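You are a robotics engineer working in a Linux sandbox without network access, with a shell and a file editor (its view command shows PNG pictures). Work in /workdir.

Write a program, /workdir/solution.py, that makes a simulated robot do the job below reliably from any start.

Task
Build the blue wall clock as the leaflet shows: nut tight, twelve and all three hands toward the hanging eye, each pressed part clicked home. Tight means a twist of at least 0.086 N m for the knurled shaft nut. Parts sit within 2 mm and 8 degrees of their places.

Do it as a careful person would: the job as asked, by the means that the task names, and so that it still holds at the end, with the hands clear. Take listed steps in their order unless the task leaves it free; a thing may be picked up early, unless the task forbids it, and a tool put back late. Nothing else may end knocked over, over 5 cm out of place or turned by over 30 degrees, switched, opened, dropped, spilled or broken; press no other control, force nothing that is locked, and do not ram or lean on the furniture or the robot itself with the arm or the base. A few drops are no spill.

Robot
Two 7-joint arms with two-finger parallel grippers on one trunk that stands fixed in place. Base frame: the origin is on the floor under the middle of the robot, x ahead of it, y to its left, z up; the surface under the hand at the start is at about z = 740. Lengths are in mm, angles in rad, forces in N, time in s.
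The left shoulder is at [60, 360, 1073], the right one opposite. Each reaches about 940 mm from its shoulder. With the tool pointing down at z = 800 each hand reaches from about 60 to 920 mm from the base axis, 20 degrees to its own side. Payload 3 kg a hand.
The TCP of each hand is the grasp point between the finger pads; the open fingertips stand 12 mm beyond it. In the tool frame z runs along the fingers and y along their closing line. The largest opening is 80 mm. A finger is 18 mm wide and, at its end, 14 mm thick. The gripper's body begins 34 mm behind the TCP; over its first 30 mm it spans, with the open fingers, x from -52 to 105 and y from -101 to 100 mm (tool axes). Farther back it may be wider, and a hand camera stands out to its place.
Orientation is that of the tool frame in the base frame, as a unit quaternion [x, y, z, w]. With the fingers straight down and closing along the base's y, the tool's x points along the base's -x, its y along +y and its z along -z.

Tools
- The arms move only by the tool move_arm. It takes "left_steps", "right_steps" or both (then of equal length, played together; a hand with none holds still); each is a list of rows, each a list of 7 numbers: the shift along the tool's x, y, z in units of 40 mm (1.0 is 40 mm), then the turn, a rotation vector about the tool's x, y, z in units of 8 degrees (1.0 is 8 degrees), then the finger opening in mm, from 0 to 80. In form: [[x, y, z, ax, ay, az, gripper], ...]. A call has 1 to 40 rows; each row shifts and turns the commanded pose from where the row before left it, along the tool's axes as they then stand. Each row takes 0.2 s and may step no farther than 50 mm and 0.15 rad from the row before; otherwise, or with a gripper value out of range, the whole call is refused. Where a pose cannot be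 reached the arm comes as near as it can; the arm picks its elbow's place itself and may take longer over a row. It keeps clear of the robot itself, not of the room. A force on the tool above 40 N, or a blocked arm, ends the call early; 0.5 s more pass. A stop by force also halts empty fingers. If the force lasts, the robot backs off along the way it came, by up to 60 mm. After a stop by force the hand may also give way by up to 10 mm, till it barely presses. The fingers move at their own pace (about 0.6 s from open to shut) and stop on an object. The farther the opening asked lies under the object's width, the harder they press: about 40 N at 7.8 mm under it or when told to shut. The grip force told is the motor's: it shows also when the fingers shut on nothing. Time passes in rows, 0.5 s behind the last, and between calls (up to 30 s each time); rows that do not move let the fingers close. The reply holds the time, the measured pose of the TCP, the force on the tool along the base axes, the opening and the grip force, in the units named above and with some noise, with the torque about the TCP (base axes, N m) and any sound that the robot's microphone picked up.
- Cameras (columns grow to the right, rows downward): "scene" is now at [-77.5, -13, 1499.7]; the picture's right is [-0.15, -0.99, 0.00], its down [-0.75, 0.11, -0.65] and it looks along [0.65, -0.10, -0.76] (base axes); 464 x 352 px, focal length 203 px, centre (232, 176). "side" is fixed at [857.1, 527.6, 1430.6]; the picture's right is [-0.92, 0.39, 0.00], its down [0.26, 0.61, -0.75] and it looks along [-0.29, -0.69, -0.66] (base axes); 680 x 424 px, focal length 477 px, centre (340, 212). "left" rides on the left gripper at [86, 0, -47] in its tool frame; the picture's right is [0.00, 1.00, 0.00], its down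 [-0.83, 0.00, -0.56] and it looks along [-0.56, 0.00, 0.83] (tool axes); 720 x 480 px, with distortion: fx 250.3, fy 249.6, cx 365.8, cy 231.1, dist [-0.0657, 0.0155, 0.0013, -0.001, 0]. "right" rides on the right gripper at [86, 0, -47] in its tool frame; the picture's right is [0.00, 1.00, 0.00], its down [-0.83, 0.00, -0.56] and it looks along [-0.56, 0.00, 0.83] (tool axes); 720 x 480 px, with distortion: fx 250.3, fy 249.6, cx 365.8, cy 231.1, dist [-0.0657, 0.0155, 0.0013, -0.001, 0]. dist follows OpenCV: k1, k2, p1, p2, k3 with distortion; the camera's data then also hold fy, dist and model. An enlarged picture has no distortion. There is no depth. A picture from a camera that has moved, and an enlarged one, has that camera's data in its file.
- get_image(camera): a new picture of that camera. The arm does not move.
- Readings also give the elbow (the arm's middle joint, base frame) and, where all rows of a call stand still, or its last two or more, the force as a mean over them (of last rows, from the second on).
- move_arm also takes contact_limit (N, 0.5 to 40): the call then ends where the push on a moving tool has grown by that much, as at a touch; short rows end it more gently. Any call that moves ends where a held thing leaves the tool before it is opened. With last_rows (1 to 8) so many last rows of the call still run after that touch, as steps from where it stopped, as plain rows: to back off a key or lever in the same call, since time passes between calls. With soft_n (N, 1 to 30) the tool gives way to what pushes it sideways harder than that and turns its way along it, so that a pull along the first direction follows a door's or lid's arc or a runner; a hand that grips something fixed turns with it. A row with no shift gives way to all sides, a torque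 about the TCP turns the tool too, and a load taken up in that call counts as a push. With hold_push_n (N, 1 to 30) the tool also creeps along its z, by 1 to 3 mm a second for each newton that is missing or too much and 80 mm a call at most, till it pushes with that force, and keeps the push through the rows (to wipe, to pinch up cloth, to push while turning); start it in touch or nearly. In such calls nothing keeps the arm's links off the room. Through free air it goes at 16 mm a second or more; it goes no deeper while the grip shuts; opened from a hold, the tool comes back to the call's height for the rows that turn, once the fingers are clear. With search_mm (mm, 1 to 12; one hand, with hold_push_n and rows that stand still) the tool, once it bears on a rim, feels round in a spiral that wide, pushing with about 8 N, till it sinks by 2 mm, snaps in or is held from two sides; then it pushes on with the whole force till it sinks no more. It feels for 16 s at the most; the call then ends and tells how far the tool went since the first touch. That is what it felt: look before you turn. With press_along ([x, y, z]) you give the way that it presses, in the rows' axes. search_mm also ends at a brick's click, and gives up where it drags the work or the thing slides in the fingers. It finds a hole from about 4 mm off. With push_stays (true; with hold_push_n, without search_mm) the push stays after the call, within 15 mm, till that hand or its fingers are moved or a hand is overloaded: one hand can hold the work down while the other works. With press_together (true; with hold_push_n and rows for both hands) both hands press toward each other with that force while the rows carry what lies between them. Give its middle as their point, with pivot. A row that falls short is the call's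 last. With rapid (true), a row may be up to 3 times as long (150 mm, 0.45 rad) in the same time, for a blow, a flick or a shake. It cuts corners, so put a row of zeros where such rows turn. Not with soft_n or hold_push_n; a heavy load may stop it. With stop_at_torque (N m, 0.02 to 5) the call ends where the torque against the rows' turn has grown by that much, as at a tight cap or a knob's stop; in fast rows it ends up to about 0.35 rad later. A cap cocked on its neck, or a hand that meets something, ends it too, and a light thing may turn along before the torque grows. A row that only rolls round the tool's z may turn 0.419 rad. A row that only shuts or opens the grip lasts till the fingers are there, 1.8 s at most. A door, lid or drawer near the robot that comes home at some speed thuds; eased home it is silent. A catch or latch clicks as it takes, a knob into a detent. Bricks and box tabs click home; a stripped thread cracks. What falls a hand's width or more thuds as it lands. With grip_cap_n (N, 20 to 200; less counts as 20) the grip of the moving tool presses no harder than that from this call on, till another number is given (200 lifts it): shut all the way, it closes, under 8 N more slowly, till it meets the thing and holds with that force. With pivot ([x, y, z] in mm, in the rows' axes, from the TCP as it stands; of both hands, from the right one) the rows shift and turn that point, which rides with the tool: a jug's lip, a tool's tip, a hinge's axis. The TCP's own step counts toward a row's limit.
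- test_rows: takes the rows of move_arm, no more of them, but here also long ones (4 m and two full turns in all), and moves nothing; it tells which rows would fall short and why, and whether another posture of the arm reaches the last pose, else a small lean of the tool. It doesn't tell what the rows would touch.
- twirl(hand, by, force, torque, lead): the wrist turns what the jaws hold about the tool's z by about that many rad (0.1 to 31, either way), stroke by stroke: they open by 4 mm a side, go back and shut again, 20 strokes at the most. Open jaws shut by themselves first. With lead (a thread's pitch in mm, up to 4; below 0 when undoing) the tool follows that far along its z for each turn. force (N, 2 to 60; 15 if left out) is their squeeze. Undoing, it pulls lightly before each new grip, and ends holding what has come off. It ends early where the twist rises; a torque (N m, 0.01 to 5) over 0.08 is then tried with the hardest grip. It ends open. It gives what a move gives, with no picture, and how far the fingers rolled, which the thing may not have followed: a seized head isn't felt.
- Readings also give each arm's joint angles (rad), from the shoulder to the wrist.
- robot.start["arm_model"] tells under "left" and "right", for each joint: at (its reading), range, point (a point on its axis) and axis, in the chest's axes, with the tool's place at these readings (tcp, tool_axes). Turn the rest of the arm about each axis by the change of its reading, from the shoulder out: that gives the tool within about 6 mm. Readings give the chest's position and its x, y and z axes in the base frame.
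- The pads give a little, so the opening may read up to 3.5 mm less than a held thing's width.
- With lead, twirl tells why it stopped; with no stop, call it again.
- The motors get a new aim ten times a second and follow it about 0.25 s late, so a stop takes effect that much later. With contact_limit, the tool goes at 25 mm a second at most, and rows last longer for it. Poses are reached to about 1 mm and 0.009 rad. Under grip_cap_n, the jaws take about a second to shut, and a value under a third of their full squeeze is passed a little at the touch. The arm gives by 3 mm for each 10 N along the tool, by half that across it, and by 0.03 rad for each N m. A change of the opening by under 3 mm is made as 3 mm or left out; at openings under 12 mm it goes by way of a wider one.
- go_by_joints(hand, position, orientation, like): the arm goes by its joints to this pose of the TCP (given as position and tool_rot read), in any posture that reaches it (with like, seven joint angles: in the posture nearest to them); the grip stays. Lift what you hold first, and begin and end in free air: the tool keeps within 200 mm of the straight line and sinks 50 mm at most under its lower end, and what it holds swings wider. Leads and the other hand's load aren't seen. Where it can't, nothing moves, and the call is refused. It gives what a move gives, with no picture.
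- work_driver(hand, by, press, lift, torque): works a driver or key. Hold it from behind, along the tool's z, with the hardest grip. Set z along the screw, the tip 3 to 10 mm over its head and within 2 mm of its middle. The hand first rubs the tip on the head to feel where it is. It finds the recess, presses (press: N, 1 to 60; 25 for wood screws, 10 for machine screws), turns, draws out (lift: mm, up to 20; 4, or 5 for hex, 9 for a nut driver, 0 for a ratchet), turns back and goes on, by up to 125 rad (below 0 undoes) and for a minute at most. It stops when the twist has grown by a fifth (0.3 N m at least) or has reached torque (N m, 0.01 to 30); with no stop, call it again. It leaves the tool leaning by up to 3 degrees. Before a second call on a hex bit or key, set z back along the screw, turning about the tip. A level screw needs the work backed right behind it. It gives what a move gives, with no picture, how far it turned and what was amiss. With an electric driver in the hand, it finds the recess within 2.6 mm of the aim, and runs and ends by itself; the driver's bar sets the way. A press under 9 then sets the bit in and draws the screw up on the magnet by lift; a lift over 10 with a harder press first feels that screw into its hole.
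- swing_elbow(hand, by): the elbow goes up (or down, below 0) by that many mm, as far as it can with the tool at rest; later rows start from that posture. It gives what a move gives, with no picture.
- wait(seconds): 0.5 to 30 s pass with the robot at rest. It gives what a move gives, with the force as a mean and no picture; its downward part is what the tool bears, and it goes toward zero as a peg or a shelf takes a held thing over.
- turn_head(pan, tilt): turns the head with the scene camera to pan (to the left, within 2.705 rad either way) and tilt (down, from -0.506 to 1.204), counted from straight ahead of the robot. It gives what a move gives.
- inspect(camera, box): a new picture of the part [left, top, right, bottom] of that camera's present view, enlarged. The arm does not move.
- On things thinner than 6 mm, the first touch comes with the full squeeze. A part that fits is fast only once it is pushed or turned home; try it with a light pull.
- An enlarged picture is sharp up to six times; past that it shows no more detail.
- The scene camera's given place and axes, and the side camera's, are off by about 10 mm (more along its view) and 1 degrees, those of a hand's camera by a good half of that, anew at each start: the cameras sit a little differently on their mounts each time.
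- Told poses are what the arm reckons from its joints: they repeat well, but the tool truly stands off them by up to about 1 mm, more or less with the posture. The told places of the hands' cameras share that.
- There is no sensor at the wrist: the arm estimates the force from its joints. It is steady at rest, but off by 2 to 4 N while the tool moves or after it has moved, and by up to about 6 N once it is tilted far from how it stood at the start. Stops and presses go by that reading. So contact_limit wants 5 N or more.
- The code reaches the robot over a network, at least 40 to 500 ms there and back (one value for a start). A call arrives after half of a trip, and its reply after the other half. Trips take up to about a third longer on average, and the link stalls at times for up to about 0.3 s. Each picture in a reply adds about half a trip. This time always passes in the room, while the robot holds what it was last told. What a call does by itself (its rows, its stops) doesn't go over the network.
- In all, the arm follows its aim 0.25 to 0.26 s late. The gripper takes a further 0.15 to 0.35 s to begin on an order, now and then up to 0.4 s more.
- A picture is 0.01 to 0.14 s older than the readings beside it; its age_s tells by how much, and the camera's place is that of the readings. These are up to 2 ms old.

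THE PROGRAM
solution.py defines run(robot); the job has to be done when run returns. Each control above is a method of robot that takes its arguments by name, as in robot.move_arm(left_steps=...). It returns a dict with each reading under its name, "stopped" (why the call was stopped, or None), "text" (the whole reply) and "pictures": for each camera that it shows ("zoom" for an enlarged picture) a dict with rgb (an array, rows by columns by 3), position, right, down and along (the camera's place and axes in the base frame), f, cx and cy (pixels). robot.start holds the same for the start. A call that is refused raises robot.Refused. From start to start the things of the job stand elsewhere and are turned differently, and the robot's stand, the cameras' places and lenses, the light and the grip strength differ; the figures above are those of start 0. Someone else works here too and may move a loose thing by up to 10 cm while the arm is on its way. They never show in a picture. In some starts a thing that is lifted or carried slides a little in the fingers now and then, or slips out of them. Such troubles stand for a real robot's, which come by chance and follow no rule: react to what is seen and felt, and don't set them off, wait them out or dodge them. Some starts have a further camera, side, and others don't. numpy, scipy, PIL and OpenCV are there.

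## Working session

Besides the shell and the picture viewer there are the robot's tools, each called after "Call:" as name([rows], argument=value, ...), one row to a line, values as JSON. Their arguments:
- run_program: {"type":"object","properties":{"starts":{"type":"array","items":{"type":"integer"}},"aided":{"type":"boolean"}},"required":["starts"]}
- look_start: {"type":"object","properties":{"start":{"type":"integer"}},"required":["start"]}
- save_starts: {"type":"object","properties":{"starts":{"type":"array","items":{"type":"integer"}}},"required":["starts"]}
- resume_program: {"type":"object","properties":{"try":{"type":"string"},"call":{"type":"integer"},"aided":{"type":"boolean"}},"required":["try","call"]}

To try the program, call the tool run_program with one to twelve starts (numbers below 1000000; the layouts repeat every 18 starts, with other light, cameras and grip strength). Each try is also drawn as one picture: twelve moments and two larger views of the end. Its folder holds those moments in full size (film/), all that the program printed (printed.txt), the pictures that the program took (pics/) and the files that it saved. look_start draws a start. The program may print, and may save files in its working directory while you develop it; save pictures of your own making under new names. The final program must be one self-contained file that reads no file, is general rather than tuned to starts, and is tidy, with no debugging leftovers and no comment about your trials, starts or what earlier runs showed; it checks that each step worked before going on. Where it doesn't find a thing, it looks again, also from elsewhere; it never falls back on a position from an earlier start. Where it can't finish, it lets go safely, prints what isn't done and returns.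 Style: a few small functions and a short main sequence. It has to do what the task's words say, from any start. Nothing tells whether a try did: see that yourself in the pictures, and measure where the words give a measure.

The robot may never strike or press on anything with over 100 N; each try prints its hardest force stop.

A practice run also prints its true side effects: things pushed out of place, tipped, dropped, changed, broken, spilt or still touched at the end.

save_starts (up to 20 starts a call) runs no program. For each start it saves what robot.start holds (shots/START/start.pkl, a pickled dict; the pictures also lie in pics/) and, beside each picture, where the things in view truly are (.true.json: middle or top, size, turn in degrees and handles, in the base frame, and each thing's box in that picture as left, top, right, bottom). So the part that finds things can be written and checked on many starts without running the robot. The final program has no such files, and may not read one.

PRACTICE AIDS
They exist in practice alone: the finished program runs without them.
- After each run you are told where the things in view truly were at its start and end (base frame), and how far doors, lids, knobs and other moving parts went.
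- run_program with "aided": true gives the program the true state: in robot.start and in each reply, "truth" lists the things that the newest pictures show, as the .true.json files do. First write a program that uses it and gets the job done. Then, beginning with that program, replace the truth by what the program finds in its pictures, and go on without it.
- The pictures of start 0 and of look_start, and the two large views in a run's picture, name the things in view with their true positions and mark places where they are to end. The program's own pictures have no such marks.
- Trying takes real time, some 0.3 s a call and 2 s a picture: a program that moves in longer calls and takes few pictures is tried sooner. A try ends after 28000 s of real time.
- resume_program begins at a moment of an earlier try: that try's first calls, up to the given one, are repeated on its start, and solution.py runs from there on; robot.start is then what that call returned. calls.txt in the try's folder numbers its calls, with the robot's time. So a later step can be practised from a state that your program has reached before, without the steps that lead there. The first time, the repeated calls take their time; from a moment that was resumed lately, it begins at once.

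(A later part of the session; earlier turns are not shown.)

View /tmp/a.png

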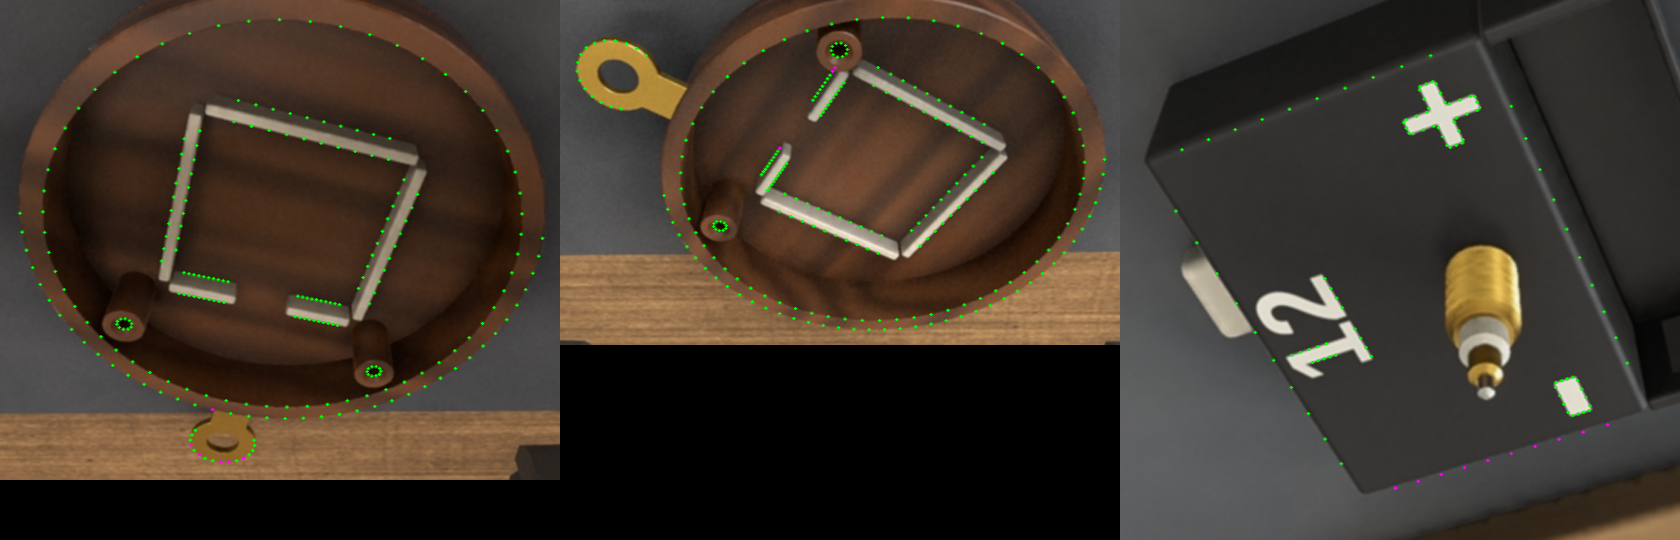

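```bash
cd /workdir && ls && cat mk.sh && cat src/a_geom.py src/b_vision.py src/c_models.py
```

```text
base.py
dev.py
dialcal.pkl
dialmarks.pkl
dialmarks2.pkl
e1.py
fing.pkl
lay.py
lib.py
mk.sh
mont.py
mounts.pkl
pics
runs
shots
solution.py
src
start0
t1.py
t10.py
t2.py
t3.py
t4.py
t5.py
t6.py
t7.py
t8.py
t9.py
#!/bin/bash
cat "$@" > /workdir/solution.py
"""Builds the blue wall clock as its leaflet shows.

Each part is found roughly by its colour and then exactly by fitting a model of its edges to an
enlarged picture of a hand camera. The same fit on the fingers tells how that camera is mounted.
Lengths are in mm, angles in degrees, poses are 4 x 4 matrices. A part's own frame has z up and
y toward twelve o'clock.
"""
import itertools
import math

import cv2
import numpy as np
from scipy import ndimage
from scipy.spatial.transform import Rotation


class Trouble(Exception):
    """A step did not work."""


# ---------------------------------------------------------------- poses

def pose(x=0.0, y=0.0, z=0.0, yaw=0.0, pitch=0.0, roll=0.0):
    m = np.eye(4)
    m[:3, :3] = Rotation.from_euler('ZYX', [yaw, pitch, roll], degrees=True).as_matrix()
    m[:3, 3] = x, y, z
    return m


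inv = np.linalg.inv
norm = np.linalg.norm


def carry(m, points):
    return np.asarray(points, float) @ m[:3, :3].T + m[:3, 3]


def wrap(angle, period=360.0):
    return (angle + period / 2) % period - period / 2


def yaw_of(m):
    return math.degrees(math.atan2(-m[0, 1], m[1, 1]))


def lean_of(m):
    return math.degrees(math.acos(min(1.0, abs(m[2, 2]))))


def level(m):
    return pose(*m[:3, 3], yaw_of(m))


def raised(m, dz):
    return pose(z=dz) @ m


def tool_down(point, yaw):
    """The tool pose at a point with the fingers down; at yaw 0 its camera looks ahead."""
    return pose(*point, yaw, 180)


# ---------------------------------------------------------------- edge models and their fit
# A model is an array with a row for each point of an edge: place, tangent, and the colour that
# the left of the tangent has more of than the right (ANY: unknown).

ANY = (0.0, 0.0, 0.0)
LIGHT = (0.58, 0.58, 0.58)
DARK = (-0.58, -0.58, -0.58)


def line(a, b, colour=ANY, gap=1.0):
    a, b = np.array(a, float), np.array(b, float)
    n = max(2, round(norm(b - a) / gap))
    places = a + np.outer(np.linspace(0.12, 0.88, n), b - a)
    return np.c_[places, np.tile([*(b - a) / norm(b - a), *colour], (n, 1))]


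def outline(corners, z, colour=ANY, gap=1.0):
    """A level polygon, its corners counter-clockwise; the colour is that of its inside."""
    pairs = zip(corners, [*corners[1:], corners[0]])
    return np.vstack([line((*a, z), (*b, z), colour, gap) for a, b in pairs])


def circle(radius, z, colour=ANY, n=40, at=(0, 0), middle=0.0, span=360.0):
    """A level circle, or an arc about the direction middle; the colour is that of its inside."""
    a = np.radians(middle + span * ((np.arange(n) + 0.5) / n - 0.5))
    c, s = np.cos(a), np.sin(a)
    return np.c_[at[0] + radius * c, at[1] + radius * s, np.full(n, z), -s, c, np.zeros(n),
                 np.tile(colour, (n, 1))]


def bearing(eye, at=(0, 0)):
    return math.degrees(math.atan2(eye[1] - at[1], eye[0] - at[0]))


def placed(m, edges):
    return np.c_[carry(m, edges[:, :3]), edges[:, 3:6] @ m[:3, :3].T, edges[:, 6:]]


class View:
    """A picture without distortion and the pose of the camera that took it."""

    def __init__(self, picture, camera):
        self.rgb = cv2.GaussianBlur(picture['rgb'].astype(np.float32), (0, 0), 0.7)
        self.f = picture['f']
        self.centre = np.array([picture['cx'], picture['cy']]) - 0.5
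        self.camera = camera
        self.eye = camera[:3, 3]

    def pixels(self, points):
        q = (np.asarray(points, float) - self.eye) @ self.camera[:3, :3]
        return self.centre + self.f * q[..., :2] / np.maximum(q[..., 2:], 1.0)

    def scale(self, point):
        """Pixels to the mm at a point."""
        return self.f / max(20.0, (point - self.eye) @ self.camera[:3, 2])

    def shows(self, uv, margin=3):
        size = np.array(self.rgb.shape[1::-1])
        return ((uv > margin) & (uv < size - 1 - margin)).all(-1)

    def sample(self, uv, image=None):
        flat = uv.reshape(len(uv), -1, 2).astype(np.float32)
        image = self.rgb if image is None else image
        values = cv2.remap(image, flat, None, cv2.INTER_LINEAR, borderMode=cv2.BORDER_REPLICATE)
        return values.reshape(*uv.shape[:-1], -1)

    def colours(self, points):
        return self.sample(self.pixels(points))

    def project(self, edges):
        """Pixels of the edge points, and the unit normals to the left of their tangents."""
        uv = self.pixels(edges[..., :3])
        along = self.pixels(edges[..., :3] + 0.05 * edges[..., 3:6]) - uv
        along /= norm(along, axis=-1, keepdims=True) + 1e-9
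        return uv, along[..., ::-1] * [1, -1]

    def edge_offsets(self, edges, reach):
        """For each edge point: pixels to the picture's edge along its normal, and its strength."""
        uv, normal = self.project(edges)
        steps = np.arange(-math.ceil(reach) - 2, math.ceil(reach) + 3)
        across = uv[:, None] + steps[:, None] * normal[:, None]
        along = normal[:, None, ::-1] * [1, -1]
        profile = sum(self.sample(across + k * along) for k in (-2, 0, 2)) / 3
        rise = contrast(profile[:, 2:] - profile[:, :-2], edges[:, None, 6:])
        before, peak, after = rise[:, :-2], rise[:, 1:-1], rise[:, 2:]
        merit = np.sqrt(peak.clip(0)) * np.exp(-0.7 * (steps[2:-2] / reach) ** 2)
        pick = np.arange(len(uv)), (merit * (peak >= before) * (peak >= after)).argmax(1)
        before, peak, after = before[pick], peak[pick], after[pick]
        fraction = 0.5 * (after - before) / np.maximum(2 * peak - before - after, 1e-3)
        strength = ((peak - 3) / 7).clip(0, 1) * (peak >= before) * (peak >= after) * self.shows(uv)
        return steps[2:-2][pick[1]] + fraction.clip(-1, 1), strength, uv, normal

    def scan(self, model, poses, step):
        """How well a model's edges lie on the picture's at each of many poses, a step apart."""
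        blur = max(1.0, 0.45 * step * self.scale(poses[len(poses) // 2][:3, 3]))
        soft = cv2.GaussianBlur(self.rgb, (0, 0), blur) * blur * 2.5
        dv, du = np.gradient(soft, axis=(0, 1))
        scores = []
        for _, group in itertools.groupby(poses, key=lambda m: m[:3, :3].round(3).tobytes()):
            group = np.array(list(group))
            middle = group[len(group) // 2]
            edges = placed(middle, model(carry(inv(middle), self.eye)))
            edges = edges[::1 + len(edges) // 160]
            normal = self.project(edges)[1]
            uv = self.pixels(edges[:, :3] + (group[:, None, :3, 3] - middle[:3, 3]))
            rise = contrast(self.sample(uv, du) * normal[:, :1] + self.sample(uv, dv) * normal[:, 1:], edges[:, 6:])
            scores.append((rise / (np.abs(rise) + 25) * self.shows(uv)).mean(1))
        return np.concatenate(scores)


def contrast(change, colour):
    return np.where(colour.any(-1), (change * colour).sum(-1), 0.8 * norm(change, axis=-1))


def fit(sights, start, slack, reach=2.0):
    """Moves a pose till the models lie on the edges of their views; sights are (view, model).

    A model is a function of the camera's place in the part's frame. slack is how far the pose
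    may be expected to move: x, y, z, and the turns about these. Returns the pose and the share
    of the edge points that the pictures bear out.
    """
    m, moved = start.copy(), np.zeros(6)
    prior = np.diag(1 / (np.r_[slack[:3], np.radians(slack[3:])] + 1e-5) ** 2)
    for shrink in (1, 1, 0.6, 0.6, 0.35, 0.35, 0.2, 0, 0, 0):
        rows, errors, weights, agree = [], [], [], []
        for view, model in sights:
            edges = placed(m, model(carry(inv(m), view.eye)))
            scale = view.scale(edges[:, :3].mean(0))
            width = max(3.0, reach * shrink * scale)
            offset, strength, uv, normal = view.edge_offsets(edges, width)
            slope = np.stack([((view.pixels(edges[:, :3] + d) - uv) * normal).sum(1) * 100
                              for d in np.eye(3) / 100], 1)
            rows.append(np.c_[slope, np.cross(edges[:, :3] - m[:3, 3], slope)])
            errors.append(offset)
            weights.append(strength / (1 + (offset / (0.33 * width)) ** 2) ** 2 / (0.33 * width) ** 2)
            agree.append((strength > 0.3) & (np.abs(offset) < max(1.3, 0.12 * scale)))
        rows, errors, weights = np.vstack(rows), np.concatenate(errors), np.concatenate(weights)
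        step = np.linalg.solve(rows.T * weights @ rows + prior, rows.T * weights @ errors - prior @ moved)
        moved += step
        m[:3, 3] += step[:3]
        m[:3, :3] = Rotation.from_rotvec(step[3:]).as_matrix() @ m[:3, :3]
    return m, np.concatenate(agree).mean()


def locate(view, model, guess, within, slack, turns=(0,), step=1.0):
    """Searches for a model within so many mm along x, y and z of a guess, turned by these angles."""
    axes = [np.arange(-round(w / step), round(w / step) + 1) * step for w in within]
    shifts = np.array(list(itertools.product(*axes)))
    poses = np.repeat([guess @ pose(yaw=turn) for turn in turns], len(shifts), 0)
    poses[:, :3, 3] += np.tile(shifts, (len(turns), 1))
    tried = []
    for m in poses[np.argsort(-view.scan(model, poses, step))[:200]]:
        if all(norm(m[:3, 3] - t[:3, 3]) > 2.1 * step or norm(m[:3, :3] - t[:3, :3]) > 0.4 for t in tried):
            tried.append(m)
    return max((fit([(view, model)], m, slack, 1.5 * step) for m in tried[:4]), key=lambda found: found[1])


# ---------------------------------------------------------------- the things' shapes

def fingers(opening):
    """The edges of both fingers, in the tool's frame."""
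    one = placed(pose(y=opening / 2), np.vstack([
        line((8.95, 9.43, -6), (8.75, 9.5, 9.6), DARK), line((9.2, 14.18, -6), (8.7, 14.3, 9.6), LIGHT, 2),
        line((6.9, 9, 10.83), (5.85, 0.5, 11.38), DARK), line((-8.7, 8.03, -6.37), (9, 8.03, -6.37), DARK, 1.2),
        line((-8.7, 0, -5.86), (-8.7, 8, -6.06), DARK), line((8.3, 23.58, -18), (9.8, 15.18, -6), DARK, 2)]))
    return lambda eye: np.vstack([one, one * [1, -1, 1, -1, 1, -1, 1, 1, 1]])
```

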